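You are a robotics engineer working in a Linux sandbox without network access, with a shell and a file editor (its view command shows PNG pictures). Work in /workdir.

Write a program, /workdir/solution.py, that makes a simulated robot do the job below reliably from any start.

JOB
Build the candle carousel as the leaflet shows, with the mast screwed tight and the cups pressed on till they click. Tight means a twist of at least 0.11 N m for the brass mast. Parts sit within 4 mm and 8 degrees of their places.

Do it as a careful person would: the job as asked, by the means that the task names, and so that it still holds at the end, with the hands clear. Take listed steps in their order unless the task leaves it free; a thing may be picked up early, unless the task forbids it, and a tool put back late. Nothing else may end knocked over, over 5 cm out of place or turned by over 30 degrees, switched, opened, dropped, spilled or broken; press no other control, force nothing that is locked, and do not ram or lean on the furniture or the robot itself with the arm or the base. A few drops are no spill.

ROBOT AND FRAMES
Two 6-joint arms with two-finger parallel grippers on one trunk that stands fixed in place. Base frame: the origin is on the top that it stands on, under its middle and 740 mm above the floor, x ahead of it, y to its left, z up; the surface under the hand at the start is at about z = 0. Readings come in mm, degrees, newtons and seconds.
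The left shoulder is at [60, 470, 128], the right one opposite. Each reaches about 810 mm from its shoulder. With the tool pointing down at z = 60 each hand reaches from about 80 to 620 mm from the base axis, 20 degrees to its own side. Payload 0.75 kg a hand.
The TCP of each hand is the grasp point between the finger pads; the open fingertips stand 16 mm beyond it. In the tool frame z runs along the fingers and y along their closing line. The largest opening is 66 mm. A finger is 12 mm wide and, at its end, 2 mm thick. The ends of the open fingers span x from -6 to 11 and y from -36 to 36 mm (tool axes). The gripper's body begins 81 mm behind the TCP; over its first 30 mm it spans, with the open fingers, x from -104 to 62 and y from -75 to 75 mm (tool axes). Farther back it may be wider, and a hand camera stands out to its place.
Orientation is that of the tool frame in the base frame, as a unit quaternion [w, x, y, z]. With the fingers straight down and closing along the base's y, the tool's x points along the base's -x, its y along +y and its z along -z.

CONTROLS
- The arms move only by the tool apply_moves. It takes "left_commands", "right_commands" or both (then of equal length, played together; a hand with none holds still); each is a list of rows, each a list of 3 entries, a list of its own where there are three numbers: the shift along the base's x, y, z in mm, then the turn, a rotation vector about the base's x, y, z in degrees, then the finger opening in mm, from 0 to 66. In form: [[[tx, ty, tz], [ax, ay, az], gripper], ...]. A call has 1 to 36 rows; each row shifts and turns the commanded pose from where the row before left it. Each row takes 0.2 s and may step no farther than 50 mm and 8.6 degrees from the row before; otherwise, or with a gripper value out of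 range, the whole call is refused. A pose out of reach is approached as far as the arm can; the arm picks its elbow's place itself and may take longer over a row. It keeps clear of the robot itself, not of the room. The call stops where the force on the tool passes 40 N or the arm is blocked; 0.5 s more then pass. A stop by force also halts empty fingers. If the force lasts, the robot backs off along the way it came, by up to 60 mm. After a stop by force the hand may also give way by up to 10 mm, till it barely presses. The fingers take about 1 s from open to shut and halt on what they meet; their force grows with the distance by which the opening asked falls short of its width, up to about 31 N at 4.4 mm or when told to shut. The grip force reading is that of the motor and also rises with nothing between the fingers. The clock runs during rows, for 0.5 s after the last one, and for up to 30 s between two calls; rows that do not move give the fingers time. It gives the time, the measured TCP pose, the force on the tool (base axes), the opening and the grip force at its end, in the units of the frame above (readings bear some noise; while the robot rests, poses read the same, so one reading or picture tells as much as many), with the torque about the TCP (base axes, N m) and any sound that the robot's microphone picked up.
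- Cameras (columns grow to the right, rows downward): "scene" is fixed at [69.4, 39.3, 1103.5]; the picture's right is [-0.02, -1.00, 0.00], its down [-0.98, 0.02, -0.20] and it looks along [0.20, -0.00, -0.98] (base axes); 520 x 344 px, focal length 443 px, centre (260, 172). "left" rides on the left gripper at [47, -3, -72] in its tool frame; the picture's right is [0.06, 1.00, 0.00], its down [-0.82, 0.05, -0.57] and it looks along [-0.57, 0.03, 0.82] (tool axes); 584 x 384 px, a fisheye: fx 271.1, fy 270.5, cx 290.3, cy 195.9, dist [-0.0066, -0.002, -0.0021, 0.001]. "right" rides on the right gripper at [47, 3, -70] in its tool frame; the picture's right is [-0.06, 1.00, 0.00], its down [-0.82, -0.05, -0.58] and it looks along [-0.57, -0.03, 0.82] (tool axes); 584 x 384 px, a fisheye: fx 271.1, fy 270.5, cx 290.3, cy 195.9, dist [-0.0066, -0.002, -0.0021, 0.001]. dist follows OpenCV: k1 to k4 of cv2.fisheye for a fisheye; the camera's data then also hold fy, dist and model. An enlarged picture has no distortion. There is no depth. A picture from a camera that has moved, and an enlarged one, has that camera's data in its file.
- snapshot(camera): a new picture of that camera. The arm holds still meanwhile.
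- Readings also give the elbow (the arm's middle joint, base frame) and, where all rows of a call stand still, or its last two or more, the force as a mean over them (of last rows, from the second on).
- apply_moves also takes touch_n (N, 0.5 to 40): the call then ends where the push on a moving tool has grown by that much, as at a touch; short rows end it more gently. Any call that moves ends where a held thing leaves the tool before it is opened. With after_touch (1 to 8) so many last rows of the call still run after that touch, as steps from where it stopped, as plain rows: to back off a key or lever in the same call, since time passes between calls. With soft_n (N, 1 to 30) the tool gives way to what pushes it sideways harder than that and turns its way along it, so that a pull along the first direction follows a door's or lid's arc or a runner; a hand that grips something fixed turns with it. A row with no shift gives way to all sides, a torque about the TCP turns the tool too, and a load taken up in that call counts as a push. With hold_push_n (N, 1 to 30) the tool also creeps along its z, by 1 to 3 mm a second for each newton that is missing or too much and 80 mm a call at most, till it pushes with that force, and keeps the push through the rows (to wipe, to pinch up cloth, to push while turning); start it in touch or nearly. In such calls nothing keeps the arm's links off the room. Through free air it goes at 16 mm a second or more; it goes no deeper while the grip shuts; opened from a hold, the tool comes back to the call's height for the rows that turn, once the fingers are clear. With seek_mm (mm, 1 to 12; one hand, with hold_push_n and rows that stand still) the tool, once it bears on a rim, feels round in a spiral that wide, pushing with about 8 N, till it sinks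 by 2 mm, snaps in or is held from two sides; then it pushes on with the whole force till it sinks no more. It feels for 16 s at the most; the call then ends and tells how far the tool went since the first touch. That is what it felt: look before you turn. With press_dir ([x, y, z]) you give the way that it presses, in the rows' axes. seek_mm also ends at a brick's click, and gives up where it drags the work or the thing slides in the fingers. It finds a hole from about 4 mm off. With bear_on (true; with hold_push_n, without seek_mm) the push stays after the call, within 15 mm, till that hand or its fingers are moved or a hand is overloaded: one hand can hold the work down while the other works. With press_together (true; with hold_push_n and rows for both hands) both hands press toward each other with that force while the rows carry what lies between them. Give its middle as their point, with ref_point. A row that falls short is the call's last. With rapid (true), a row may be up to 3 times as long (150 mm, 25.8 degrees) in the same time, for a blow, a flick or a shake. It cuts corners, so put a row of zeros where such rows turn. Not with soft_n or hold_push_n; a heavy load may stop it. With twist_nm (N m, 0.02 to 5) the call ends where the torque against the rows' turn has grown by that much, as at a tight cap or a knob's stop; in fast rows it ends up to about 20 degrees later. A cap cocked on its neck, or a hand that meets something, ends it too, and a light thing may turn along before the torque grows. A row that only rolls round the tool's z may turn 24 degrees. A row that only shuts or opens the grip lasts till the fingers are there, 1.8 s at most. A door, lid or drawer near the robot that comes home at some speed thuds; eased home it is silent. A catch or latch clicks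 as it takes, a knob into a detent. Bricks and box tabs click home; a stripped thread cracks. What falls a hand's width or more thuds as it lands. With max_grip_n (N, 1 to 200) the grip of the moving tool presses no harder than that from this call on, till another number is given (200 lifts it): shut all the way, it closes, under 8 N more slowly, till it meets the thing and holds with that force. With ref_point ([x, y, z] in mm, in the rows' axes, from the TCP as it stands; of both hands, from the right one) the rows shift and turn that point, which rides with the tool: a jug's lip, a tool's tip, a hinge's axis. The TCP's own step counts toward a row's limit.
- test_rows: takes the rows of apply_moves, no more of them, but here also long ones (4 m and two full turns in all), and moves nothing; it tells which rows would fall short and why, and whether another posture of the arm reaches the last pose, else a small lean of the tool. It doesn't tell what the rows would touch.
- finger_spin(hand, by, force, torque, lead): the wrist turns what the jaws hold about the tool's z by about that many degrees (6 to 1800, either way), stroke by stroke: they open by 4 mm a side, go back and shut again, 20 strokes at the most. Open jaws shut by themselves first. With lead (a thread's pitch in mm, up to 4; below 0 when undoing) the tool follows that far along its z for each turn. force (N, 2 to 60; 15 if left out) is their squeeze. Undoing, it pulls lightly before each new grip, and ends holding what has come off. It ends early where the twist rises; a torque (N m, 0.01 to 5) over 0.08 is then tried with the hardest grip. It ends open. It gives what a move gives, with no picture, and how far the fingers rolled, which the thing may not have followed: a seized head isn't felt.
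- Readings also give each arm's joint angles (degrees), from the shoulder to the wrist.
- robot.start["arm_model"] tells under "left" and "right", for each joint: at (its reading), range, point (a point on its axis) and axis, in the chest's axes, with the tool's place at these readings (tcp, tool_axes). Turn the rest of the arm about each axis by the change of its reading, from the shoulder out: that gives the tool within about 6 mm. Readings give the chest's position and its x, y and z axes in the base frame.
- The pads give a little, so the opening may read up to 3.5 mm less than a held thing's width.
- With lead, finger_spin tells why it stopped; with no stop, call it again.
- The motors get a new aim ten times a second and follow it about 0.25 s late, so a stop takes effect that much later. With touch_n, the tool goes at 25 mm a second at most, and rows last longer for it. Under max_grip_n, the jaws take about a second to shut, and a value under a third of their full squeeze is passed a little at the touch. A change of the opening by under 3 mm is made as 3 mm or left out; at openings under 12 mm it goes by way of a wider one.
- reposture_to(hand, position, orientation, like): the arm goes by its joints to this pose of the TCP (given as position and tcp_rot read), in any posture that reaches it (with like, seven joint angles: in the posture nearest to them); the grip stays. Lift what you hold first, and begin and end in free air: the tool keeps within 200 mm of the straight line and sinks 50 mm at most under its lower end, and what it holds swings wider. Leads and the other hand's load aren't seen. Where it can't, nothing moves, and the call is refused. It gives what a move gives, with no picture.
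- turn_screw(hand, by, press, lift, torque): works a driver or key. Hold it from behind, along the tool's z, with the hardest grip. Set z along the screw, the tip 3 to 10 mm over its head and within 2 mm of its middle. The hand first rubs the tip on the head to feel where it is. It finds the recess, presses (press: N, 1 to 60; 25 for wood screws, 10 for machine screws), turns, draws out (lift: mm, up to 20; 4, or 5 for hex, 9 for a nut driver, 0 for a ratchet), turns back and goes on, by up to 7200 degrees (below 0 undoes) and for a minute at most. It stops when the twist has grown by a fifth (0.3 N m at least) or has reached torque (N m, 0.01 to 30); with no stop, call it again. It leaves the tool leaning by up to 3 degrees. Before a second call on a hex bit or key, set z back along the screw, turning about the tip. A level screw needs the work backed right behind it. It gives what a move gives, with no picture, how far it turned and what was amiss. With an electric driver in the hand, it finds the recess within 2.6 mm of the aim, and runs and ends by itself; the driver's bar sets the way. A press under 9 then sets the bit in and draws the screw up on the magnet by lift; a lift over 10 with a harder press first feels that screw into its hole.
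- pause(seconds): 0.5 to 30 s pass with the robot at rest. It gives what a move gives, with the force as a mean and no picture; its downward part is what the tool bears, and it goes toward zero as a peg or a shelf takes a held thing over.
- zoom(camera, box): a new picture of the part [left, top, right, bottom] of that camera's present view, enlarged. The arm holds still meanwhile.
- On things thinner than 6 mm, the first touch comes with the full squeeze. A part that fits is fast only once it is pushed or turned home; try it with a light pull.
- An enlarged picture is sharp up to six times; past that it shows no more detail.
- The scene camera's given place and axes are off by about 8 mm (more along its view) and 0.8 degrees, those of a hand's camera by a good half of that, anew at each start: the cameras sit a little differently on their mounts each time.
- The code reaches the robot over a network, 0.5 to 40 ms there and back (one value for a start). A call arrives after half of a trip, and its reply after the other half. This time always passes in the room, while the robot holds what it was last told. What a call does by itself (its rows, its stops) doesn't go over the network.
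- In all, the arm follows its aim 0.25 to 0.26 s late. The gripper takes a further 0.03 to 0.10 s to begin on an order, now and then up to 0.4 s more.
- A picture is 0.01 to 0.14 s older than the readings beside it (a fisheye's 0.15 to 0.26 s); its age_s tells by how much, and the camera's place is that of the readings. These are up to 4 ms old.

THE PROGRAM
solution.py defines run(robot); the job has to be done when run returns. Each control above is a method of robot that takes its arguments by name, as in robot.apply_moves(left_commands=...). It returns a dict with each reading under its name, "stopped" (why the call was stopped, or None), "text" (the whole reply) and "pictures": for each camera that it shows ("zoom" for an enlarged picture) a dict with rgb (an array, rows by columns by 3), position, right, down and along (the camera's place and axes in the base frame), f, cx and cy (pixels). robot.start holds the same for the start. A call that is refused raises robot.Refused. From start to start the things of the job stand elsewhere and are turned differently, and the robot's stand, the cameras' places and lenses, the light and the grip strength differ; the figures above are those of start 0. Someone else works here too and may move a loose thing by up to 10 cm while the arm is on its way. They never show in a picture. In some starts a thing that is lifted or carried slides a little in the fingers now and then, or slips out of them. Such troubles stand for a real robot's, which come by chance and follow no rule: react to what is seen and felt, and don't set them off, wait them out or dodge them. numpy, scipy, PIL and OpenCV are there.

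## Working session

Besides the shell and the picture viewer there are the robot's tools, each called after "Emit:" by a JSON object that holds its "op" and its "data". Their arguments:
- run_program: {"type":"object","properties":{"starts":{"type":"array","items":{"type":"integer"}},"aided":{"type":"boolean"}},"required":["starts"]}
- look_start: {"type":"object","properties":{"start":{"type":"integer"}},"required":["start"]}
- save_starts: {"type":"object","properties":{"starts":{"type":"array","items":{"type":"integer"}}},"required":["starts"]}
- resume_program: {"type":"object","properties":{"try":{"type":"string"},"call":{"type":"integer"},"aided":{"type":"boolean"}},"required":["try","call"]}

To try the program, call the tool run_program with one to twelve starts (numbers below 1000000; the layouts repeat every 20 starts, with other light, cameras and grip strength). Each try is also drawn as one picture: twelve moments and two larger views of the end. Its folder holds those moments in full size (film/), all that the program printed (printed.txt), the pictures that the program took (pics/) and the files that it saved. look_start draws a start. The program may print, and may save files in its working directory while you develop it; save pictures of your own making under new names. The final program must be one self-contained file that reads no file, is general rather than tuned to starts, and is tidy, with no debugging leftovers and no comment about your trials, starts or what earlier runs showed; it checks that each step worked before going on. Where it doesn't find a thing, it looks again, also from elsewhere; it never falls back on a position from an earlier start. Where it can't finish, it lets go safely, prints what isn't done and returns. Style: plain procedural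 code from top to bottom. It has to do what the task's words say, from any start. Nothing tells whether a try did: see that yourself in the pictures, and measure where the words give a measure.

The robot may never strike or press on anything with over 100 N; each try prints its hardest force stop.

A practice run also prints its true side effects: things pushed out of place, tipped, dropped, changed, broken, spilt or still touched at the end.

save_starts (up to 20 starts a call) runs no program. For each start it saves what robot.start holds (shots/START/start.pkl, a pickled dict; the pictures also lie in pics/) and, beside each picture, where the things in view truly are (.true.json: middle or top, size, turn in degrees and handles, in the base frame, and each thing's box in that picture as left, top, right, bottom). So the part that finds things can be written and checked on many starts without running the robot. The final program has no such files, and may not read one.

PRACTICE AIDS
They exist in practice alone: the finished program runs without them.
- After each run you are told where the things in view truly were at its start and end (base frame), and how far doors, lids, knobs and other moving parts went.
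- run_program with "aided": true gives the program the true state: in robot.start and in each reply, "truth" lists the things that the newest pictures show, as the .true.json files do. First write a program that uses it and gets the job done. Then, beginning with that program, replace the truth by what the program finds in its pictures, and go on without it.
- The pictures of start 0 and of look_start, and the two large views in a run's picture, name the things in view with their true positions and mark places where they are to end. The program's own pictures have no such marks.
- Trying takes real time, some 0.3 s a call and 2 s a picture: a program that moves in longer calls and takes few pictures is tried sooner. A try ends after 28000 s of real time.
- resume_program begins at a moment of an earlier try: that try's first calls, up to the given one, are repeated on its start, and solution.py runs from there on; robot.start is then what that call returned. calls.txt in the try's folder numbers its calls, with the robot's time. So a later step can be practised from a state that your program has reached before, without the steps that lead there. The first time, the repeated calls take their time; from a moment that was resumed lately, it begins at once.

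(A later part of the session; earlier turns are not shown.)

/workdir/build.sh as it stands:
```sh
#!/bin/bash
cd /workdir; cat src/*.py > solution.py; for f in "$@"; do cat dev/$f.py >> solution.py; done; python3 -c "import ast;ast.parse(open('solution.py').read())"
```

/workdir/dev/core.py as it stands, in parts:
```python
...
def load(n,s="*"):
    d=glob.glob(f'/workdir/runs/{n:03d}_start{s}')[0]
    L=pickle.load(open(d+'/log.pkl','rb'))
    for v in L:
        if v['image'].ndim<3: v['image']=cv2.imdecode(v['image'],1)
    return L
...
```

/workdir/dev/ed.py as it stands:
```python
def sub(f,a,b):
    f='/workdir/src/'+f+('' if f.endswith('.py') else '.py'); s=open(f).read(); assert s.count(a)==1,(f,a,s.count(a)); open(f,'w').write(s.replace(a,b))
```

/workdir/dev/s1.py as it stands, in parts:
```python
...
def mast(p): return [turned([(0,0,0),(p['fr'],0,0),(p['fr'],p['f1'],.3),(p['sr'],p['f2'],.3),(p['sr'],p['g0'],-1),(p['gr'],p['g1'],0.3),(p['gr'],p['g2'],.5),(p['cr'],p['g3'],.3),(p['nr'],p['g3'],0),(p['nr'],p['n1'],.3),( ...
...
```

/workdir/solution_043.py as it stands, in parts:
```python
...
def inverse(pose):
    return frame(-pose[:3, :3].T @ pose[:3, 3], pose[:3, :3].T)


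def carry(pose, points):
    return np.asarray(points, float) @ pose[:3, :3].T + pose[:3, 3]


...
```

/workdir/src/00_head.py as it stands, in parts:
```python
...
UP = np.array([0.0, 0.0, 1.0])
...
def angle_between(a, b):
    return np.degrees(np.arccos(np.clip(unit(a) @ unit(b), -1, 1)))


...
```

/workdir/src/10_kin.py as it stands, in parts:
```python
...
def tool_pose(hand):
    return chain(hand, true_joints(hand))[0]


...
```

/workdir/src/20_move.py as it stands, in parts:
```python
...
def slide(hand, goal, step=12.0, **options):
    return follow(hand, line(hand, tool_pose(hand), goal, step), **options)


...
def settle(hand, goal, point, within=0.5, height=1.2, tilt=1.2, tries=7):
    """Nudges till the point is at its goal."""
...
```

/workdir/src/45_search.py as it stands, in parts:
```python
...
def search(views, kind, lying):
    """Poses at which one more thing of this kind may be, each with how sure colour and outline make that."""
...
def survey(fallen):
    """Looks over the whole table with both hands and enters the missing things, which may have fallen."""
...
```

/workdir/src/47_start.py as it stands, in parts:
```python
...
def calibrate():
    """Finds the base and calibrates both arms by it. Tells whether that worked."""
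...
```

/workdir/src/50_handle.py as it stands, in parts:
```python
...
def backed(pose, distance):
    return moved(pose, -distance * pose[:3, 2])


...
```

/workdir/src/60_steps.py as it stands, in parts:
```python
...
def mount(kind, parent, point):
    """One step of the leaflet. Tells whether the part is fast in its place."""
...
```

```bash
cd /workdir && python3 dev/sum.py 46 | grep -v LOST | uniq | cut -c1-130; for s in 114 122 119 110; do echo == $s; awk '/> screw_tight/,/< screw_tight/' runs/046_start$s/log.txt | grep "regrip\|roll j5 150\|sight" | sed 's/ \+/ /g; s/sight #[0-9]* mast//; s/open [0-9.]* //; s/hang \[.*\] slack/slack/' | cut -c1-140; done
```

```text
== 046_start110 The carousel is built. 605 end: real 1055 clock 733.0
    confirm T
   525 < sits False
== 046_start111 The carousel is built. 559 end: real 1004 clock 723.3
    confirm T
   226 !! apply_moves ['stopped in row 1 (right hand): the force on the tool passed its limit at 40 N (the readings are from after
   318 > insert (right base [-23.6 -40.8 14 hovers 2 
   414 sight #106 cup 3 0.00 d[0. 0. 0.] tilt 0.0 at [330.8 52.3 24.4]
== 046_start112 The carousel is built. 998 end: real 1591 clock 1104.8
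    confirm TTT
   129 > insert (left base [ 0. 0. 14.4] 0) hovers 2 
   341 !! apply_moves ['stopped in row 5 (right hand): the held thing left the tool']
   341 < pick False
   343 > find_again (cup 3)
    confirm T
   435 > insert (right cup 2 [ 0. 0. 11.] 1 hovers 2 
   563 sight_load #150 0.70 d[ 0.2 -0.2 -5.5] turn 1.6 tilt 0.9 open 9.0
   592 < sits False
   677 < sits False
   745 < sits False
   849 < sits False
   930 < sits False
== 046_start113 The carousel is built. 540 end: real 967 clock 695.7
    confirm T
   351 sight #93 cup 2 0.00 d[0. 0. 0.] tilt 0.0 at [285.2 47. 23.3]
== 046_start114 The carousel is built. 567 end: real 1029 clock 750.4
    confirm TT
   203 sight #54 mast 0.87 d[-8.6 -0.5 -2. ] tilt 0.3 at [343.7 59.5 23. ]
   224 sight #55 base 0.88 d[-11.8 -0.6 -0.1] tilt 0.0 at [344.3 60.7 8.5]
   398 sight #106 cup 2 0.00 d[0. 0. 0.] tilt 0.0 at [390.2 51.4 22.6]
   437 > insert (right cup 3 [ 0. 0. 11.] 0 hovers 2 
== 046_start115 The carousel is built. 870 end: real 1377 clock 971.8
    confirm TT
   362 sight #95 cup 2 0.00 d[0. 0. 0.] tilt 0.0 at [281. 52.7 24.2]
   471 !! apply_moves ['stopped in row 5 (left hand): the held thing left the tool']
   471 travel FAILED left [304.4 14.4 237.6 131.7 101. -23.3]
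   470 > insert (left mast [ 0. 0. 128.] 0) hovers 0 FAILED
   473 > find_again (fan)
    confirm T
   483 sight #130 fan 0.25 d[12.8 1.4 1.3] tilt 5.5 at [317.7 294. 11.7]
   484 > find_again (fan)
    confirm T
   490 < pick False
   567 < sits False
   599 < sits False
   686 < sits False
   756 < sits False
   818 < sits False
== 046_start116 The carousel is built. 592 end: real 1148 clock 777.2
    confirm T
   533 < sits False
== 046_start117 The carousel is built. 620 end: real 1127 clock 829.4
    confirm TT
   125 > insert (left base [ 0. 0. 14.4] 0) hovers 2 
   251 > insert (right base [47.1 0. 14.2]  hovers 2 
   292 sight #72 cup 1 0.16 d[-7. -0.3 2.4] tilt 6.5 at [350.5 139. 10.7]
   293 > find_again (cup 1)
    confirm FT
   342 < pick False
   448 sight #116 cup 1 0.00 d[0. 0. 0.] tilt 0.0 at [281.1 51.2 23.5]
== 046_start118 The carousel is built. 585 end: real 1042 clock 711.1
    confirm T
   525 < sits False
== 046_start119 The carousel is built. 601 end: real 1068 clock 769.4
    confirm TT
   128 > set_down (left [229.9 -38.9 9.1 0. 0. 0. ])
   550 < sits False
== 046_start122 The carousel is built. 581 end: real 1011 clock 729.6
    confirm TT
   124 > insert (left base [ 0. 0. 14.4] 0) hovers 2 
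   339 > insert (right base [-23.6 -40.8 14 hovers 2 
== 046_start128 The carousel is built. 589 end: real 1027 clock 723.4
    confirm TT
   526 < sits False
== 114
 144 roll j5 150 twist 0.101 tcp [357. 62.4 127.2] 
 148  0.87 d[-0.6 0.3 1.5] tilt 0.3 at [356.2 62.6 26.5] 
 153 regrip tooltilt [-0.2 -0. ] ecc [ 0.2 -0.3 4.8] slack [-0.1 -0. -0. 0.1 -0.2 0.1] q [ -53.9 31. 63.9 -0.1 85.2 -146.5]
 155 roll j5 150 twist 0.016 tcp [357.2 62.4 127.7] 
 159  0.86 d[-1.5 0. 1. ] tilt 0.2 at [356.4 62.9 26.1] 
 163 regrip tooltilt [-0.1 -0.2] ecc [-0.1 0.3 6.7] slack [-0.1 0. 0.3 0.1 -0.2 -0.1] q [ -53.9 30.9 64.4 -0.2 84.7 -146.8]
 165 roll j5 150 twist 0.029 tcp [356.9 62.4 125.9] 
 169  0.87 d[ 0.5 0. -0.1] tilt 0.2 at [357.1 62.3 24.9] 
 174 regrip tooltilt [0.2 0.2] ecc [0.2 0.1 5.6] slack [ 0. 0. 0.3 0.1 -0.2 0.1] q [ -54. 31. 64.4 0.2 84.6 -146.4]
 176 roll j5 150 twist 0.051 tcp [356.7 62.5 124.9] 
 180  0.89 d[-1.4 -0.2 -0.7] tilt 0.3 at [356.3 62.4 24.3] 
 186 regrip tooltilt [0. 0.] ecc [ 0.2 -0.1 3.8] slack [ 0.1 -0. -0.2 -0.1 -0.2 0.1] q [ -54. 30.9 65. 0. 84.1 -146.3]
 188 roll j5 150 twist 0.048 tcp [356.7 62.4 123.1] 
 192  0.86 d[-0.7 0.8 -1.7] tilt 0.2 at [356. 63.1 23.4] 
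 196 regrip tooltilt [-0.6 0.4] ecc [-0.1 0.5 4.9] slack [-0.1 -0. 0. 0. 0.2 0.1] q [ -53.7 30.9 64.7 -0.3 85.1 -146.1]
 203  0.87 d[-8.6 -0.5 -2. ] tilt 0.3 at [343.7 59.5 23. ] 
 210 regrip tooltilt [-1.1 1. ] ecc [ 0.6 -0.6 4.4] slack [-0.1 -0.2 0.3 0.1 -0.2 -0.1] q [ -55.2 31.1 64.8 -0.3 85.6 -146.9]
== 122
 155 roll j5 150 twist 0.030 tcp [356.1 61.3 127. ] 
 159  0.88 d[0.8 1.6 1.9] tilt 0.3 at [356.9 62. 27.3] 
 166 regrip tooltilt [-0.8 1.2] ecc [-0.8 0.7 5.1] slack [-0.1 -0.2 0.1 0.1 0.2 0. ] q [ -54. 32. 62.3 0.1 87.3 -149.3]
 168 roll j5 150 twist 0.047 tcp [350.2 60.1 127.5] 
 172  0.85 d[ 4.3 -2.2 0.3] tilt 0.4 at [352.2 60.4 25.7] 
 179 regrip tooltilt [-0.7 1. ] ecc [-1.2 1. 4.8] slack [ 0.1 -0.2 0.2 -0.1 0.2 0. ] q [ -54.7 31.9 62.7 -0. 86.6 -149.4]
 181 roll j5 150 twist -0.002 tcp [351.9 59.3 125.4] 
 185  0.87 d[ 2.3 -1.4 0.2] tilt 0.4 at [352. 60.3 25.6] 
 192 regrip tooltilt [-1. 1.9] ecc [-0.4 -0.1 5.2] slack [ 0.1 -0.2 0.3 0.1 -0. 0.1] q [ -54.7 32.3 62.2 0.3 87.6 -149.1]
 194 roll j5 150 twist 0.009 tcp [351.2 59.7 124.6] 
 198  0.82 d[ 0.8 -4.7 -0.5] tilt 0.5 at [352.5 59.1 24.9] 
 205 regrip tooltilt [-1.4 1.3] ecc [-0.4 1.1 2.7] slack [ 0.1 -0.3 0. -0.1 -0.2 0.1] q [ -54.6 32.7 62. -0.4 87.2 -148.9]
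 207 roll j5 150 twist 0.024 tcp [352.5 59. 122.2] 
 211  0.84 d[-0.3 -0.5 -2.3] tilt 0.4 at [351.7 60.4 23.1] 
 218 regrip tooltilt [-1.3 1.7] ecc [-1.3 0.5 5.5] slack [-0.1 -0.3 -0.2 -0.1 -0.1 -0.1] q [ -54.7 32.8 61.5 -0.1 87.8 -149.3]
 225  0.85 d[ 2.7 -4.9 -2. ] tilt 0.2 at [351.6 60.2 23.4] 
 232 regrip tooltilt [-1.4 1.8] ecc [-0.1 -0.2 3.2] slack [-0.1 -0.4 -0.3 0.1 0.1 0.1] q [ -54.5 32.6 62.3 -0.1 87.4 -148.9]
== 119
 168 roll j5 150 twist 0.036 tcp [354.9 -39.2 127.5] 
 172  0.85 d[ 0.5 -1.2 1. ] tilt 0.5 at [355.1 -39.7 27. ] 
 179 regrip tooltilt [-0.4 -0.1] ecc [0.6 0.3 4.9] slack [ 0.1 0. 0.3 -0.1 0.2 0. ] q [ 55.6 35.3 56.9 0.2 88.1 -152. ]
 181 roll j5 150 twist 0.035 tcp [354.9 -39.9 125.7] 
 185  0.86 d[ 0.3 -0.8 0. ] tilt 0.4 at [354.6 -40.1 25.9] 
 192 regrip tooltilt [-0.4 -0.5] ecc [-0.5 -0. 4.1] slack [ 0.1 -0.1 -0. -0.1 0.2 0.1] q [ 55.6 35.7 56.4 0.1 88.5 -151.8]
 194 roll j5 150 twist 0.057 tcp [354.9 -40.1 124.8] 
 198  0.87 d[ 2.1 1.5 -1. ] tilt 0.5 at [355.5 -39.5 25. ] 
 203 regrip tooltilt [-0.1 -0.3] ecc [-0.5 0.4 3.5] slack [ 0.1 -0.1 -0.3 -0.1 -0.2 0.1] q [ 55.6 35.9 56.2 -0.1 88.2 -151.9]
 205 roll j5 150 twist 0.017 tcp [354.6 -38.4 123.8] 
 209  0.87 d[ 0.5 -1.4 -1.4] tilt 0.5 at [354.7 -40.2 24.6] 
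 216 regrip tooltilt [-0.7 -1.1] ecc [-0.2 1.1 4.7] slack [-0.1 -0.1 0.1 0. 0.2 0. ] q [ 55.7 36. 55.9 -0. 89.5 -152.2]
 223  0.88 d[ 0.6 2.6 -1.8] tilt 0.4 at [355.9 -42.2 24.2] 
 230 regrip tooltilt [-1. -0.8] ecc [0. 0.6 5.9] slack [ 0.1 -0.1 0.3 0.1 -0.2 0.1] q [ 55.1 36.3 55.3 0.4 89.7 -151.9]
== 110
 138 roll j5 150 twist 0.062 tcp [353.6 60.1 127.5] 
 142  0.86 d[ 1.2 -0.1 1.8] tilt 0.3 at [355.5 59.8 27.7] 
 149 regrip tooltilt [-0.7 0.6] ecc [-0.1 0.3 4.9] slack [-0.1 -0.1 0. 0.1 -0.2 0.1] q [ -54.3 32.1 62.1 -0.2 86.8 -152. ]
 151 roll j5 150 twist 0.068 tcp [355.6 59.3 127.7] 
 155  0.87 d[-0.8 -1. 1.3] tilt 0.2 at [355.3 60.1 27.3] 
 162 regrip tooltilt [-0.8 1. ] ecc [-0.5 0.2 5.3] slack [ 0.1 -0.1 0.3 -0.1 0.2 0.1] q [ -54.2 32.1 62.5 -0. 86.8 -151.8]
 164 roll j5 150 twist 0.005 tcp [354.2 59.7 125.9] 
 168  0.89 d[ 0.9 -1.1 0.3] tilt 0.2 at [355. 60.4 26.3] 
 175 regrip tooltilt [-0.6 0.9] ecc [0.2 0.5 3.5] slack [ 0.1 -0.2 -0.2 0.1 -0.2 0.1] q [ -54.3 32. 62.7 0. 86.3 -152.1]
 177 roll j5 150 twist 0.020 tcp [354.8 59.6 124.6] 
 181  0.87 d[-1.3 -0.4 -0.7] tilt 0.2 at [354.6 60.7 25.2] 
 188 regrip tooltilt [-0.7 1.3] ecc [ 0.1 -0.3 3.7] slack [ 0.1 -0.2 -0.2 -0. 0.1 0.1] q [ -54.3 32.1 62.8 0.2 86.6 -152.2]
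 190 roll j5 150 twist 0.041 tcp [353.2 59.9 123.9] 
 194  0.89 d[ 0.6 -2.6 -1.5] tilt 0.3 at [354.6 60. 24.5] 
 201 regrip tooltilt [-0.8 1.1] ecc [ 0.2 -0. 4. ] slack [ 0.1 -0.2 0. -0.1 0.2 0.1] q [ -54.3 32.2 62.7 -0. 86.5 -151.8]
 208  0.85 d[ 1.7 -3.2 -2.4] tilt 0.2 at [354.4 59.9 23.6] 
 215 regrip tooltilt [-0.9 1. ] ecc [-0.5 -0.4 3.7] slack [ 0.1 -0.2 -0.2 -0.1 0.1 -0.1] q [ -54.3 32.2 62.8 -0.1 86.4 -152.1]
```

```bash
cd /workdir && awk '$1>=217 && $1<=232' runs/046_start111/log.txt | sed 's/ \+/ /g' | grep -v above | cut -c1-250; python3 - <<'E'
import pickle,re,numpy as np
for s in (112,115):
    d='runs/046_start%d/'%s
    LOG=pickle.load(open(d+'log.pkl','rb'))
    L=open(d+'log.txt').read(); L=L[L.index('> mount (star'):]
    print('==',s); out=[]
    for l in L.split('\n'):
        m=re.search(r'sight #(\d+) (fan|star)',l)
        if '< insert' in l: out=['ins']
        if '> let_go' in l: out.append('| go')
        if m and out:
            e=LOG[int(m[1])]; f=[x for x in e.get('fits',[]) if x[0]==m[2]]
            if f:
                p=max(f,key=lambda x:x[2])[1]; t=np.degrees(p[:2,2]); out.append('%s(%.1f,%.1f)'%('S' if m[2]=='star' else '',*t))
        if '< sits' in l: print(' '.join(out),l.split()[-1]); out=[]
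E
```

```text
 219 sight #55 cup 2 0.88 d[-0.1 -0.6 1.3] tilt 0.4 at [ 302.4 -339.4 9.3] 
 225 sight #56 cup 2 0.86 d[0. 0.1 0.3] tilt 0.5 at [ 302.4 -339.3 9.6] 
 226 !! apply_moves ['stopped in row 1 (right hand): the force on the tool passed its limit at 40 N (the readings are from after the stop); the commanded pose is now the measured one']
 228 sight_load #57 0.83 d[-0.3 0.4 -0.5] turn 0.5 tilt 0.4 open 17.5 
 230 sight_load #58 0.85 d[-0. 0.1 -0.1] turn 0.0 tilt 0.5 open 17.5 
 230 < pick True
 230 < fetch (right 0)
 230 > insert (right base [47.1 0. 14.2] 0)
== 112
ins (-1.1,2.1) (-0.4,0.0) (-0.7,1.0) | go (-3.2,3.3) S(-7.8,7.2) False
ins (-2.5,1.4) (-1.6,0.8) (-0.2,-0.1) (-0.2,-0.2) (-0.3,-0.1) (-0.5,-0.3) (0.8,-0.6) (0.9,-0.7) (0.6,-2.4) (0.5,-2.3) (-1.9,1.0) (0.3,0.2) (2.2,-1.5) (-2.4,-0.2) (0.5,1.5) | go (-0.4,-1.0) S(-2.5,-6.5) S(-1.7,-7.2) False
ins (-3.3,0.9) (-4.7,0.2) (0.1,0.0) (-0.1,-0.0) (-0.0,-0.1) (3.6,-0.9) (-0.2,3.0) (-0.4,-0.9) (-1.8,-4.1) (1.1,3.1) (-0.4,-0.4) | go (0.7,3.4) S(3.0,9.3) False
ins (-1.5,2.7) (-0.9,1.2) (-1.3,-0.6) (-1.9,-0.3) (-2.4,-0.6) (-0.3,-4.2) (-1.7,-0.6) (-3.5,1.7) (1.3,-1.9) (1.3,-0.2) (-0.1,2.3) (4.1,-2.2) (-0.4,2.9) (-0.7,0.7) (-0.8,-1.1) (-0.5,-0.7) (-0.4,-0.4) (-0.3,-0.4) (-3.7,-3.2) (0.1,-0.0) (-0.1,0.3) (0.2,1.3) (-0.1,1.1) (0.8,0.7) | go (-0.8,3.0) S(-1.6,9.3) False
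ins (-1.1,4.2) (-0.8,3.4) (0.2,-0.0) (1.1,-0.8) (1.0,-0.9) (1.1,-1.0) (1.1,-1.0) (-0.5,-0.5) (-1.1,-3.4) (-0.4,0.5) (1.1,-0.0) (1.0,0.2) (1.5,1.4) (1.8,1.4) (-0.3,-0.1) | go (-1.7,3.6) S(-3.1,10.4) False
ins (-2.1,2.3) (-1.2,0.6) (-0.4,-0.1) (-0.3,-0.1) (-0.3,-0.1) (-0.1,-1.8) (0.5,-1.9) (-0.2,-0.1) (-0.2,-0.1) (-0.2,-0.1) (-0.2,-0.1) | go (-0.2,-0.1) S(-2.4,-4.5) True
== 115
ins (-0.2,-0.1) (-0.1,-0.2) | go (-0.2,-0.1) S(-4.9,-3.5) S(-4.6,-3.7) False
ins (-0.1,-0.2) | go (-2.7,3.1) S(-7.4,7.0) False
ins (-1.0,4.7) (0.7,1.9) (0.3,-1.3) (-2.7,2.0) (-0.3,0.1) (-0.2,0.0) (1.6,-4.6) (-0.5,0.2) (-1.5,1.4) (1.2,5.0) (0.1,-4.2) (0.2,-0.3) (-1.7,4.3) (0.4,0.0) (1.0,-0.3) (1.1,-0.3) (1.8,-1.3) | go (2.4,1.4) S(8.3,1.5) False
ins (1.7,3.7) (-0.9,2.3) (-0.2,1.9) (-0.6,-0.2) (-0.8,-0.9) (-3.3,0.0) (-1.3,-0.9) (-1.2,-1.2) (-0.3,-1.8) (-0.4,-2.0) (2.9,0.4) (0.2,1.0) | go (-0.3,-0.0) S(-4.5,-5.5) S(-3.3,-5.1) False
ins (-1.4,4.6) (-2.0,4.2) (-2.3,-2.3) (-2.7,2.8) (1.1,-2.5) (-3.0,2.4) (1.5,-1.4) (2.9,-0.3) (0.2,0.2) | go (1.5,-1.5) S(2.9,-5.6) False
ins (-1.9,-3.9) (-3.2,-1.7) (-1.0,2.7) (2.1,1.4) (-0.2,0.2) (-0.1,0.0) | go (-0.3,0.0) S(-0.1,0.2) True
```

```bash
cd /workdir && grep -n "> pick" runs/046_start111/log.txt | sed -n 2p; sed -n 216,230p runs/046_start111/calls.txt | tr '\n' ';'; python3 - <<'E'
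import pickle,cv2,numpy as np
exec(open('/workdir/solution_043.py').read())
np.set_printoptions(suppress=True,precision=1)
LOG=pickle.load(open('runs/046_start111/log.pkl','rb')); ims=[]
for i in (56,57,58):
    e=LOG[i]; cup=e['things']['cup 2']['pose']; t=e['tool']
    print(i,'pinch in cup',carry(inverse(cup)@t,(2.5,0,12)),'z axis',t[:3,2].round(2),'joints',e['joints'],'open',e['opening'])
    im=cv2.imdecode(e['image'],1)[...,::-1]; ims.append(cv2.resize(im,(340,340)))
cv2.imwrite('/tmp/a.png',np.hstack(ims))
E
grep -l "passed its limit" runs/03[3-9]*/log.txt runs/04*/log.txt
```

```text
130: 215     > pick (right cup 2 50 120)
216 350.1 s apply_moves;217 353.1 s apply_moves;218 353.8 s apply_moves;219 353.9 s zoom;220 355.0 s apply_moves;221 355.9 s apply_moves;222 356.7 s apply_moves;223 357.5 s apply_moves;224 358.2 s apply_moves;225 358.2 s zoom;226 359.3 s apply_moves;227 360.3 s apply_moves;228 360.3 s zoom;229 362.1 s apply_moves;230 362.1 s zoom;56 pinch in cup [ 0.6 -0.6 18.5] z axis [-0.4  0.7 -0.7] joints [  -1.4   15.5  126.    42.1   75.3 -145.1] open 39.9
57 pinch in cup [ 1.1 -0.6 18.6] z axis [-0.4  0.7 -0.7] joints [  -1.5   15.5  126.    42.2   75.4 -145.4] open 17.5
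58 pinch in cup [-0.2 -0.7 62. ] z axis [-0.4  0.7 -0.6] joints [  -1.5    9.   124.3   41.    81.9 -139.5] open 17.5
runs/037_start18/log.txt
runs/037_start2/log.txt
runs/046_start111/log.txt
```

View /tmp/a.png

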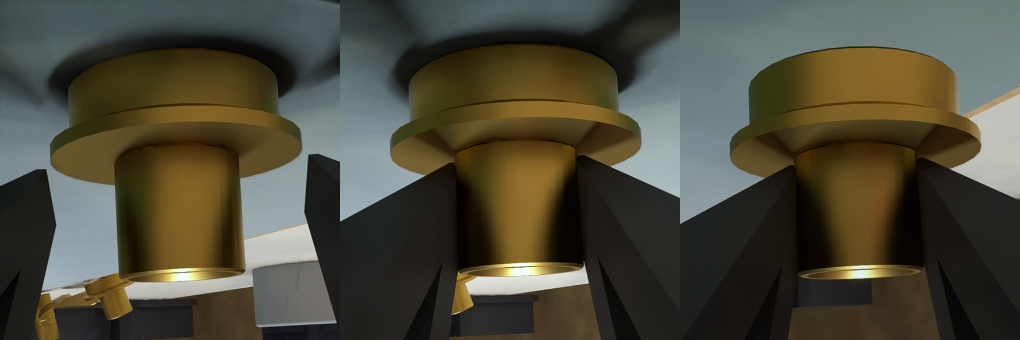

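```bash
cd /workdir/dev && python3 - <<'E'
from ed import sub
sub('60_steps','''    settle(hand, goal, mast["grip"]["pinch"], 0.5, 3.0, 0.6, 5)
''','''    if angle_between(tool_pose(hand)[:3, 2], -UP) > 0.5:
        slide(hand, backed(goal, 15), speed=0.5)
        slide(hand, goal, speed=0.3)
    settle(hand, goal, mast["grip"]["pinch"], 0.5, 3.0, 0.6, 5)
''')
sub('60_steps','range(12 if kind == "star" else 6)','range(18 if kind == "star" else 6)')
E
cat > e13.py <<'E'

def build():
    calibrate(); survey(False); print(mount('mast','base',14.4*UP))
E
cd .. && ./build.sh h e13
```

```text
(no output)
```

Emit:
{"op": "run_program", "data": {"starts": [50,102,105,110,114,122,119,128], "aided": true}}

```text
start 50: the program ran to its end; ended at 330 s after 217 calls; force stops 0; side effects: none; picture: runs/047_start50/film.png
truly, at the start (base frame, mm): chime candle middle [425.0, -90.0, 53.0], turned -90.0 degrees; chime candle middle [425.0, -140.0, 53.0], turned -90.0 degrees; chime candle middle [425.0, -190.0, 53.0], turned -90.0 degrees; brass fan wheel middle [460.0, 363.0, 29.0], turned 94.0 degrees; red star middle [265.0, 300.0, 43.0], turned -90.0 degrees; brass mast middle [295.0, 195.0, 84.0], turned -90.0 degrees; brass candle cup middle [220.0, 30.0, 24.0], turned 176.0 degrees; brass candle cup middle [466.0, -29.0, 24.0], turned 172.0 degrees; brass candle cup middle [203.0, -271.0, 24.0], turned -127.0 degrees; red iron base middle [355.0, 60.0, 21.0], turned -90.0 degrees; green work board middle [445.0, 60.0, 18.0], turned -90.0 degrees; leaflet middle [599.0, 60.0, 142.0], turned -90.0 degrees
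truly, at the end (base frame, mm): chime candle middle [425.0, -90.0, 53.0], turned -90.0 degrees; chime candle middle [425.0, -140.0, 53.0], turned -90.0 degrees; chime candle middle [425.0, -190.0, 53.0], turned -90.0 degrees; brass fan wheel middle [460.0, 363.0, 29.0], turned 94.0 degrees; red star middle [265.0, 300.0, 43.0], turned -90.0 degrees; brass mast middle [355.0, 60.0, 98.0], turned -83.0 degrees; brass candle cup middle [220.0, 30.0, 24.0], turned 176.0 degrees; brass candle cup middle [466.0, -29.0, 24.0], turned 172.0 degrees; brass candle cup middle [203.0, -271.0, 24.0], turned -128.0 degrees; red iron base middle [355.0, 60.0, 21.0], turned -90.0 degrees; soap bar middle [310.0, -685.0, 9.0], turned -2.0 degrees
truly, parts that move: red mailer left inner wall turns from 90 (shut) to 0 (open) degrees: 0 at the start, 0 to 0 on the way, 0 at the end; red mailer left outer wall turns from 90 (shut) to 0 (open) degrees: -0 at the start, -0 to -0 on the way, -0 at the end
True
Not done. These parts are not fast in their places: fan, star, candle 1, candle 2, candle 3, cup 1, cup 2, cup 3

start 102: the program ran to its end; ended at 332 s after 227 calls; force stops 0; side effects: none; picture: runs/047_start102/film.png
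truly, at the start (base frame, mm): chime candle middle [425.0, -90.0, 53.0], turned -90.0 degrees; chime candle middle [425.0, -140.0, 53.0], turned -90.0 degrees; chime candle middle [425.0, -190.0, 53.0], turned -90.0 degrees; brass fan wheel middle [430.0, 372.0, 29.0], turned 83.0 degrees; red star middle [265.0, 300.0, 43.0], turned -90.0 degrees; brass mast middle [295.0, 195.0, 84.0], turned -90.0 degrees; brass candle cup middle [383.0, 188.0, 24.0], turned 155.0 degrees; brass candle cup middle [195.0, 40.0, 24.0], turned -4.0 degrees; brass candle cup middle [234.0, -254.0, 24.0], turned 171.0 degrees; red iron base middle [355.0, 60.0, 21.0], turned -90.0 degrees; green work board middle [445.0, 60.0, 18.0], turned -90.0 degrees; leaflet middle [599.0, 60.0, 142.0], turned -90.0 degrees
truly, at the end (base frame, mm): chime candle middle [425.0, -90.0, 53.0], turned -90.0 degrees; chime candle middle [425.0, -140.0, 53.0], turned -90.0 degrees; chime candle middle [425.0, -190.0, 53.0], turned -90.0 degrees; brass fan wheel middle [430.0, 372.0, 29.0], turned 83.0 degrees; red star middle [265.0, 300.0, 43.0], turned -90.0 degrees; brass mast middle [349.0, 58.0, 98.0], turned -87.0 degrees; brass candle cup middle [383.0, 188.0, 24.0], turned 155.0 degrees; brass candle cup middle [195.0, 40.0, 24.0], turned -4.0 degrees; brass candle cup middle [234.0, -254.0, 24.0], turned 171.0 degrees; red iron base middle [349.0, 58.0, 21.0], turned -95.0 degrees; soap bar middle [310.0, -685.0, 9.0], turned -2.0 degrees
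truly, parts that move: red mailer left inner wall turns from 90 (shut) to 0 (open) degrees: 0 at the start, 0 to 0 on the way, 0 at the end; red mailer left outer wall turns from 90 (shut) to 0 (open) degrees: -0 at the start, -0 to -0 on the way, -0 at the end
True
Not done. These parts are not fast in their places: fan, star, candle 1, candle 2, candle 3, cup 1, cup 2, cup 3

start 105: the program ran to its end; ended at 411 s after 260 calls; force stops 0; side effects: none; picture: runs/047_start105/film.png
truly, at the start (base frame, mm): chime candle middle [425.0, -90.0, 53.0], turned -90.0 degrees; chime candle middle [425.0, -140.0, 53.0], turned -90.0 degrees; chime candle middle [425.0, -190.0, 53.0], turned -90.0 degrees; brass fan wheel middle [387.0, 232.0, 29.0], turned 175.0 degrees; red star middle [265.0, 300.0, 43.0], turned -90.0 degrees; brass mast middle [295.0, 195.0, 84.0], turned -90.0 degrees; brass candle cup middle [284.0, -291.0, 24.0], turned -142.0 degrees; brass candle cup middle [194.0, -175.0, 24.0], turned 33.0 degrees; brass candle cup middle [372.0, -237.0, 24.0], turned 118.0 degrees; red iron base middle [355.0, 60.0, 21.0], turned -90.0 degrees; green work board middle [445.0, 60.0, 18.0], turned -90.0 degrees; leaflet middle [599.0, 60.0, 142.0], turned -90.0 degrees
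truly, at the end (base frame, mm): chime candle middle [425.0, -90.0, 53.0], turned -90.0 degrees; chime candle middle [425.0, -140.0, 53.0], turned -90.0 degrees; chime candle middle [425.0, -190.0, 53.0], turned -90.0 degrees; brass fan wheel middle [432.0, 209.0, 29.0], turned 175.0 degrees; red star middle [265.0, 300.0, 43.0], turned -90.0 degrees; brass mast middle [354.0, 60.0, 98.0], turned -86.0 degrees; brass candle cup middle [284.0, -291.0, 24.0], turned -142.0 degrees; brass candle cup middle [194.0, -175.0, 24.0], turned 33.0 degrees; brass candle cup middle [372.0, -237.0, 24.0], turned 118.0 degrees; red iron base middle [354.0, 60.0, 21.0], turned -91.0 degrees; soap bar middle [310.0, -685.0, 9.0], turned -2.0 degrees
truly, parts that move: red mailer left inner wall turns from 90 (shut) to 0 (open) degrees: 0 at the start, 0 to 0 on the way, 0 at the end; red mailer left outer wall turns from 90 (shut) to 0 (open) degrees: -0 at the start, -0 to -0 on the way, -0 at the end; red mailer left back ear turns from 90 (shut) to 0 (open) degrees: 0 at the start, 0 to 0 on the way, 0 at the end
True
Not done. These parts are not fast in their places: fan, star, candle 1, candle 2, candle 3, cup 1, cup 2, cup 3

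start 110: the program ran to its end; ended at 360 s after 225 calls; force stops 0; side effects: none; picture: runs/047_start110/film.png
truly, at the start (base frame, mm): chime candle middle [425.0, -90.0, 53.0], turned -90.0 degrees; chime candle middle [425.0, -140.0, 53.0], turned -90.0 degrees; chime candle middle [425.0, -190.0, 53.0], turned -90.0 degrees; brass fan wheel middle [460.0, 363.0, 29.0], turned 94.0 degrees; red star middle [265.0, 300.0, 43.0], turned -90.0 degrees; brass mast middle [295.0, 195.0, 84.0], turned -90.0 degrees; brass candle cup middle [220.0, 30.0, 24.0], turned 176.0 degrees; brass candle cup middle [466.0, -29.0, 24.0], turned 172.0 degrees; brass candle cup middle [203.0, -271.0, 24.0], turned -127.0 degrees; red iron base middle [355.0, 60.0, 21.0], turned -90.0 degrees; green work board middle [445.0, 60.0, 18.0], turned -90.0 degrees; leaflet middle [599.0, 60.0, 142.0], turned -90.0 degrees
truly, at the end (base frame, mm): chime candle middle [425.0, -90.0, 53.0], turned -90.0 degrees; chime candle middle [425.0, -140.0, 53.0], turned -90.0 degrees; chime candle middle [425.0, -190.0, 53.0], turned -90.0 degrees; brass fan wheel middle [460.0, 363.0, 29.0], turned 94.0 degrees; red star middle [265.0, 300.0, 43.0], turned -90.0 degrees; brass mast middle [354.0, 60.0, 98.0], turned -84.0 degrees; brass candle cup middle [220.0, 30.0, 24.0], turned 176.0 degrees; brass candle cup middle [466.0, -29.0, 24.0], turned 172.0 degrees; brass candle cup middle [203.0, -271.0, 24.0], turned -127.0 degrees; red iron base middle [354.0, 60.0, 21.0], turned -91.0 degrees; soap bar middle [310.0, -685.0, 9.0], turned -2.0 degrees
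truly, parts that move: red mailer left inner wall turns from 90 (shut) to 0 (open) degrees: 0 at the start, 0 to 0 on the way, 0 at the end; red mailer left outer wall turns from 90 (shut) to 0 (open) degrees: -0 at the start, -0 to -0 on the way, -0 at the end
True
Not done. These parts are not fast in their places: fan, star, candle 1, candle 2, candle 3, cup 1, cup 2, cup 3

start 114: the program ran to its end; ended at 391 s after 232 calls; force stops 0; side effects: none; picture: runs/047_start114/film.png
truly, at the start (base frame, mm): chime candle middle [425.0, -90.0, 53.0], turned -90.0 degrees; chime candle middle [425.0, -140.0, 53.0], turned -90.0 degrees; chime candle middle [425.0, -190.0, 53.0], turned -90.0 degrees; brass fan wheel middle [458.0, 361.0, 29.0], turned -165.0 degrees; red star middle [265.0, 300.0, 43.0], turned -90.0 degrees; brass mast middle [295.0, 195.0, 84.0], turned -90.0 degrees; brass candle cup middle [323.0, -288.0, 24.0], turned -144.0 degrees; brass candle cup middle [382.0, -99.0, 24.0], turned -106.0 degrees; brass candle cup middle [170.0, -78.0, 19.0], turned -42.0 degrees; red iron base middle [355.0, 60.0, 21.0], turned -90.0 degrees; green work board middle [445.0, 60.0, 18.0], turned -90.0 degrees; leaflet middle [599.0, 60.0, 142.0], turned -90.0 degrees
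truly, at the end (base frame, mm): chime candle middle [425.0, -90.0, 53.0], turned -90.0 degrees; chime candle middle [425.0, -140.0, 53.0], turned -90.0 degrees; chime candle middle [425.0, -190.0, 53.0], turned -90.0 degrees; brass fan wheel middle [458.0, 361.0, 29.0], turned -165.0 degrees; red star middle [265.0, 300.0, 43.0], turned -90.0 degrees; brass mast middle [354.0, 60.0, 98.0], turned -85.0 degrees; brass candle cup middle [323.0, -288.0, 24.0], turned -144.0 degrees; brass candle cup middle [382.0, -99.0, 24.0], turned -106.0 degrees; brass candle cup middle [170.0, -78.0, 19.0], turned -42.0 degrees; red iron base middle [354.0, 60.0, 21.0], turned -91.0 degrees; soap bar middle [310.0, -685.0, 9.0], turned -2.0 degrees
truly, parts that move: red mailer left inner wall turns from 90 (shut) to 0 (open) degrees: 0 at the start, 0 to 0 on the way, 0 at the end; red mailer left back ear turns from 90 (shut) to 0 (open) degrees: 0 at the start, 0 to 0 on the way, 0 at the end
True
Not done. These parts are not fast in their places: fan, star, candle 1, candle 2, candle 3, cup 1, cup 2, cup 3

start 122: the program ran to its end; ended at 350 s after 228 calls; force stops 0; side effects: none; picture: runs/047_start122/film.png
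truly, at the start (base frame, mm): chime candle middle [425.0, -90.0, 53.0], turned -90.0 degrees; chime candle middle [425.0, -140.0, 53.0], turned -90.0 degrees; chime candle middle [425.0, -190.0, 53.0], turned -90.0 degrees; brass fan wheel middle [430.0, 372.0, 29.0], turned 83.0 degrees; red star middle [265.0, 300.0, 43.0], turned -90.0 degrees; brass mast middle [295.0, 195.0, 84.0], turned -90.0 degrees; brass candle cup middle [383.0, 188.0, 24.0], turned 155.0 degrees; brass candle cup middle [195.0, 40.0, 24.0], turned -4.0 degrees; brass candle cup middle [234.0, -254.0, 24.0], turned 171.0 degrees; red iron base middle [355.0, 60.0, 21.0], turned -90.0 degrees; green work board middle [445.0, 60.0, 18.0], turned -90.0 degrees; leaflet middle [599.0, 60.0, 142.0], turned -90.0 degrees
truly, at the end (base frame, mm): chime candle middle [425.0, -90.0, 53.0], turned -90.0 degrees; chime candle middle [425.0, -140.0, 53.0], turned -90.0 degrees; chime candle middle [425.0, -190.0, 53.0], turned -90.0 degrees; brass fan wheel middle [430.0, 372.0, 29.0], turned 83.0 degrees; red star middle [265.0, 300.0, 43.0], turned -90.0 degrees; brass mast middle [348.0, 59.0, 98.0], turned -94.0 degrees; brass candle cup middle [383.0, 188.0, 24.0], turned 155.0 degrees; brass candle cup middle [195.0, 40.0, 24.0], turned -4.0 degrees; brass candle cup middle [234.0, -254.0, 24.0], turned 171.0 degrees; red iron base middle [348.0, 59.0, 21.0], turned -96.0 degrees; soap bar middle [310.0, -685.0, 9.0], turned -2.0 degrees
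truly, parts that move: red mailer left inner wall turns from 90 (shut) to 0 (open) degrees: 0 at the start, 0 to 0 on the way, 0 at the end; red mailer left wall top turns from 90 (shut) to 0 (open) degrees: 0 at the start, 0 to 0 on the way, 0 at the end; red mailer left outer wall turns from 90 (shut) to 0 (open) degrees: -0 at the start, -0 to -0 on the way, -0 at the end; red mailer left back ear turns from 90 (shut) to 0 (open) degrees: 0 at the start, 0 to 0 on the way, 0 at the end
True
Not done. These parts are not fast in their places: fan, star, candle 1, candle 2, candle 3, cup 1, cup 2, cup 3

start 119: the program ran to its end; ended at 367 s after 231 calls; force stops 0; side effects: none; picture: runs/047_start119/film.png
truly, at the start (base frame, mm): chime candle middle [425.0, -190.0, 53.0], turned -90.0 degrees; chime candle middle [425.0, -240.0, 53.0], turned -90.0 degrees; chime candle middle [425.0, -290.0, 53.0], turned -90.0 degrees; brass fan wheel middle [423.0, 265.0, 29.0], turned -18.0 degrees; red star middle [265.0, 200.0, 43.0], turned -90.0 degrees; brass mast middle [295.0, 95.0, 84.0], turned -90.0 degrees; brass candle cup middle [241.0, 93.0, 24.0], turned 153.0 degrees; brass candle cup middle [237.0, -222.0, 24.0], turned -29.0 degrees; brass candle cup middle [175.0, -68.0, 20.0], turned 20.0 degrees; red iron base middle [355.0, -40.0, 21.0], turned -90.0 degrees; green work board middle [445.0, -40.0, 18.0], turned -90.0 degrees; leaflet middle [599.0, -40.0, 142.0], turned -90.0 degrees
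truly, at the end (base frame, mm): chime candle middle [425.0, -190.0, 53.0], turned -90.0 degrees; chime candle middle [425.0, -240.0, 53.0], turned -90.0 degrees; chime candle middle [425.0, -290.0, 53.0], turned -90.0 degrees; brass fan wheel middle [423.0, 265.0, 29.0], turned -18.0 degrees; red star middle [265.0, 200.0, 43.0], turned -90.0 degrees; brass mast middle [355.0, -40.0, 98.0], turned -80.0 degrees; brass candle cup middle [241.0, 93.0, 24.0], turned 153.0 degrees; brass candle cup middle [237.0, -222.0, 24.0], turned -29.0 degrees; brass candle cup middle [175.0, -68.0, 20.0], turned 20.0 degrees; red iron base middle [355.0, -40.0, 21.0], turned -90.0 degrees
True
Not done. These parts are not fast in their places: fan, star, candle 1, candle 2, candle 3, cup 1, cup 2, cup 3

start 128: the program ran to its end; ended at 370 s after 233 calls; force stops 0; side effects: none; picture: runs/047_start128/film.png
truly, at the start (base frame, mm): chime candle middle [425.0, -90.0, 53.0], turned -90.0 degrees; chime candle middle [425.0, -140.0, 53.0], turned -90.0 degrees; chime candle middle [425.0, -190.0, 53.0], turned -90.0 degrees; brass fan wheel middle [173.0, 312.0, 23.0], turned 78.0 degrees; red star middle [265.0, 300.0, 43.0], turned -90.0 degrees; brass mast middle [295.0, 195.0, 84.0], turned -90.0 degrees; brass candle cup middle [360.0, -131.0, 24.0], turned 126.0 degrees; brass candle cup middle [176.0, 18.0, 20.0], turned 94.0 degrees; brass candle cup middle [318.0, -249.0, 24.0], turned -116.0 degrees; red iron base middle [355.0, 60.0, 21.0], turned -90.0 degrees; green work board middle [445.0, 60.0, 18.0], turned -90.0 degrees; leaflet middle [599.0, 60.0, 142.0], turned -90.0 degrees
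truly, at the end (base frame, mm): chime candle middle [425.0, -90.0, 53.0], turned -90.0 degrees; chime candle middle [425.0, -140.0, 53.0], turned -90.0 degrees; chime candle middle [425.0, -190.0, 53.0], turned -90.0 degrees; brass fan wheel middle [173.0, 312.0, 23.0], turned 78.0 degrees; red star middle [265.0, 300.0, 43.0], turned -90.0 degrees; brass mast middle [354.0, 60.0, 98.0], turned -86.0 degrees; brass candle cup middle [360.0, -131.0, 24.0], turned 126.0 degrees; brass candle cup middle [175.0, 18.0, 20.0], turned 93.0 degrees; brass candle cup middle [318.0, -249.0, 24.0], turned -116.0 degrees; red iron base middle [354.0, 60.0, 21.0], turned -90.0 degrees; soap bar middle [310.0, -685.0, 9.0], turned -2.0 degrees
truly, parts that move: red mailer left inner wall turns from 90 (shut) to 0 (open) degrees: 0 at the start, 0 to 0 on the way, 0 at the end; red mailer left wall top turns from 90 (shut) to 0 (open) degrees: 0 at the start, 0 to 0 on the way, 0 at the end; red mailer left back ear turns from 90 (shut) to 0 (open) degrees: 0 at the start, 0 to 0 on the way, 0 at the end; red mailer left outer wall turns from 90 (shut) to 0 (open) degrees: -0 at the start, -0 to -0 on the way, -0 at the end
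True
Not done. These parts are not fast in their places: fan, star, candle 1, candle 2, candle 3, cup 1, cup 2, cup 3
```

```bash
cd /workdir && python3 - <<'E'
import glob,re,numpy as np
for run in ('046','047'):
    T=[]
    for d in sorted(glob.glob('runs/%s_start*'%run)):
        L=open(d+'/log.txt').read()
        t=[np.hypot(*np.array(m.split(),float)) for m in re.findall(r'regrip tooltilt \[(.*?)\]',L)]; T+=t
        if run=='047': print(d[-8:],np.round(t,1),re.findall(r'j5 -1\d\d twist (0\.[12]\d+)',L)[-3:])
    print(run,np.percentile(T,[50,75,90,100]).round(2))
E
awk '/> screw_tight/,/< screw_tight/' runs/047_start122/log.txt | grep "regrip\|roll j5 [0-9]" | sed 's/ \+/ /g; s/open [0-9.]* //; s/hang \[.*//' | cut -c1-120
```

```text
046 [0.71 1.28 1.55 2.28]
start102 [0.1 0.1 0.3 0.8 0.6 0.4] ['0.125', '0.191', '0.194']
start105 [0.5 0.3 0.2 0.2 0.6 0.5] ['0.159', '0.220', '0.222']
start110 [0.6 0.6 0.2 0.2 0.2 0.3] ['0.140', '0.210', '0.210']
start114 [0.2 0.1 0.3 0.4 0.3 0.1] ['0.151', '0.205', '0.212']
start119 [0.3 0.3 0.8 0.4 0.4] ['0.158', '0.219', '0.218']
start122 [0.7 0.4 0.1 0.4 0.1 0.4] ['0.168', '0.249', '0.198']
start128 [0.2 0.1 0.4 0.2 0.1 0.3] ['0.142', '0.211', '0.239']
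_start50 [0.1 0.4 0.5 0.6 0.3 0.7] ['0.209', '0.189']
047 [0.3  0.47 0.62 0.81]
 133 roll j5 150 twist 0.018 tcp [355.5 61.2 128. ] [355, 60, 21] y-90 t0 z9 [355, 60, 102] y-115 t0 z27
 144 regrip tooltilt [ 0.4 -0.6] ecc [ 0.3 -0.4 5.5] 
 146 roll j5 150 twist 0.011 tcp [354.4 61.5 128.5] [354, 60, 21] y-91 t0 z9 [354, 60, 101] y-54 t0 z26
 159 regrip tooltilt [-0.1 0.4] ecc [ 0.2 -0.1 3.3] 
 161 roll j5 150 twist 0.006 tcp [356.1 60.7 125.1] [354, 60, 21] y-91 t0 z9 [354, 60, 100] y7 t0 z25
 173 regrip tooltilt [0.1 0.1] ecc [-0.1 -0.5 6.6] 
 175 roll j5 150 twist 0.051 tcp [348.4 60.2 127.6] [349, 58, 21] y-96 t0 z9 [349, 58, 100] y75 t0 z25
 186 regrip tooltilt [ 0.2 -0.4] ecc [-0.3 -0.4 4.3] 
 188 roll j5 150 twist 0.047 tcp [349.8 59.3 124.9] [348, 58, 21] y-96 t0 z9 [349, 58, 99] y136 t0 z24
 197 regrip tooltilt [-0.1 0.1] ecc [ 0. -0. 7.5] 
 199 roll j5 78 twist -0.070 tcp [349.3 59.8 125.5] [348, 59, 21] y-96 t0 z9 [348, 59, 98] y-85 t0 z23
 208 regrip tooltilt [ 0.3 -0.2] ecc [-0.5 0. 6.5] 
```

```bash
cd /workdir && ./build.sh && cp solution.py solution_048.py && cp -r src src_bak_048 && grep -c "harness\|truth\|pickle\|open(" solution.py
```

```text
0
```

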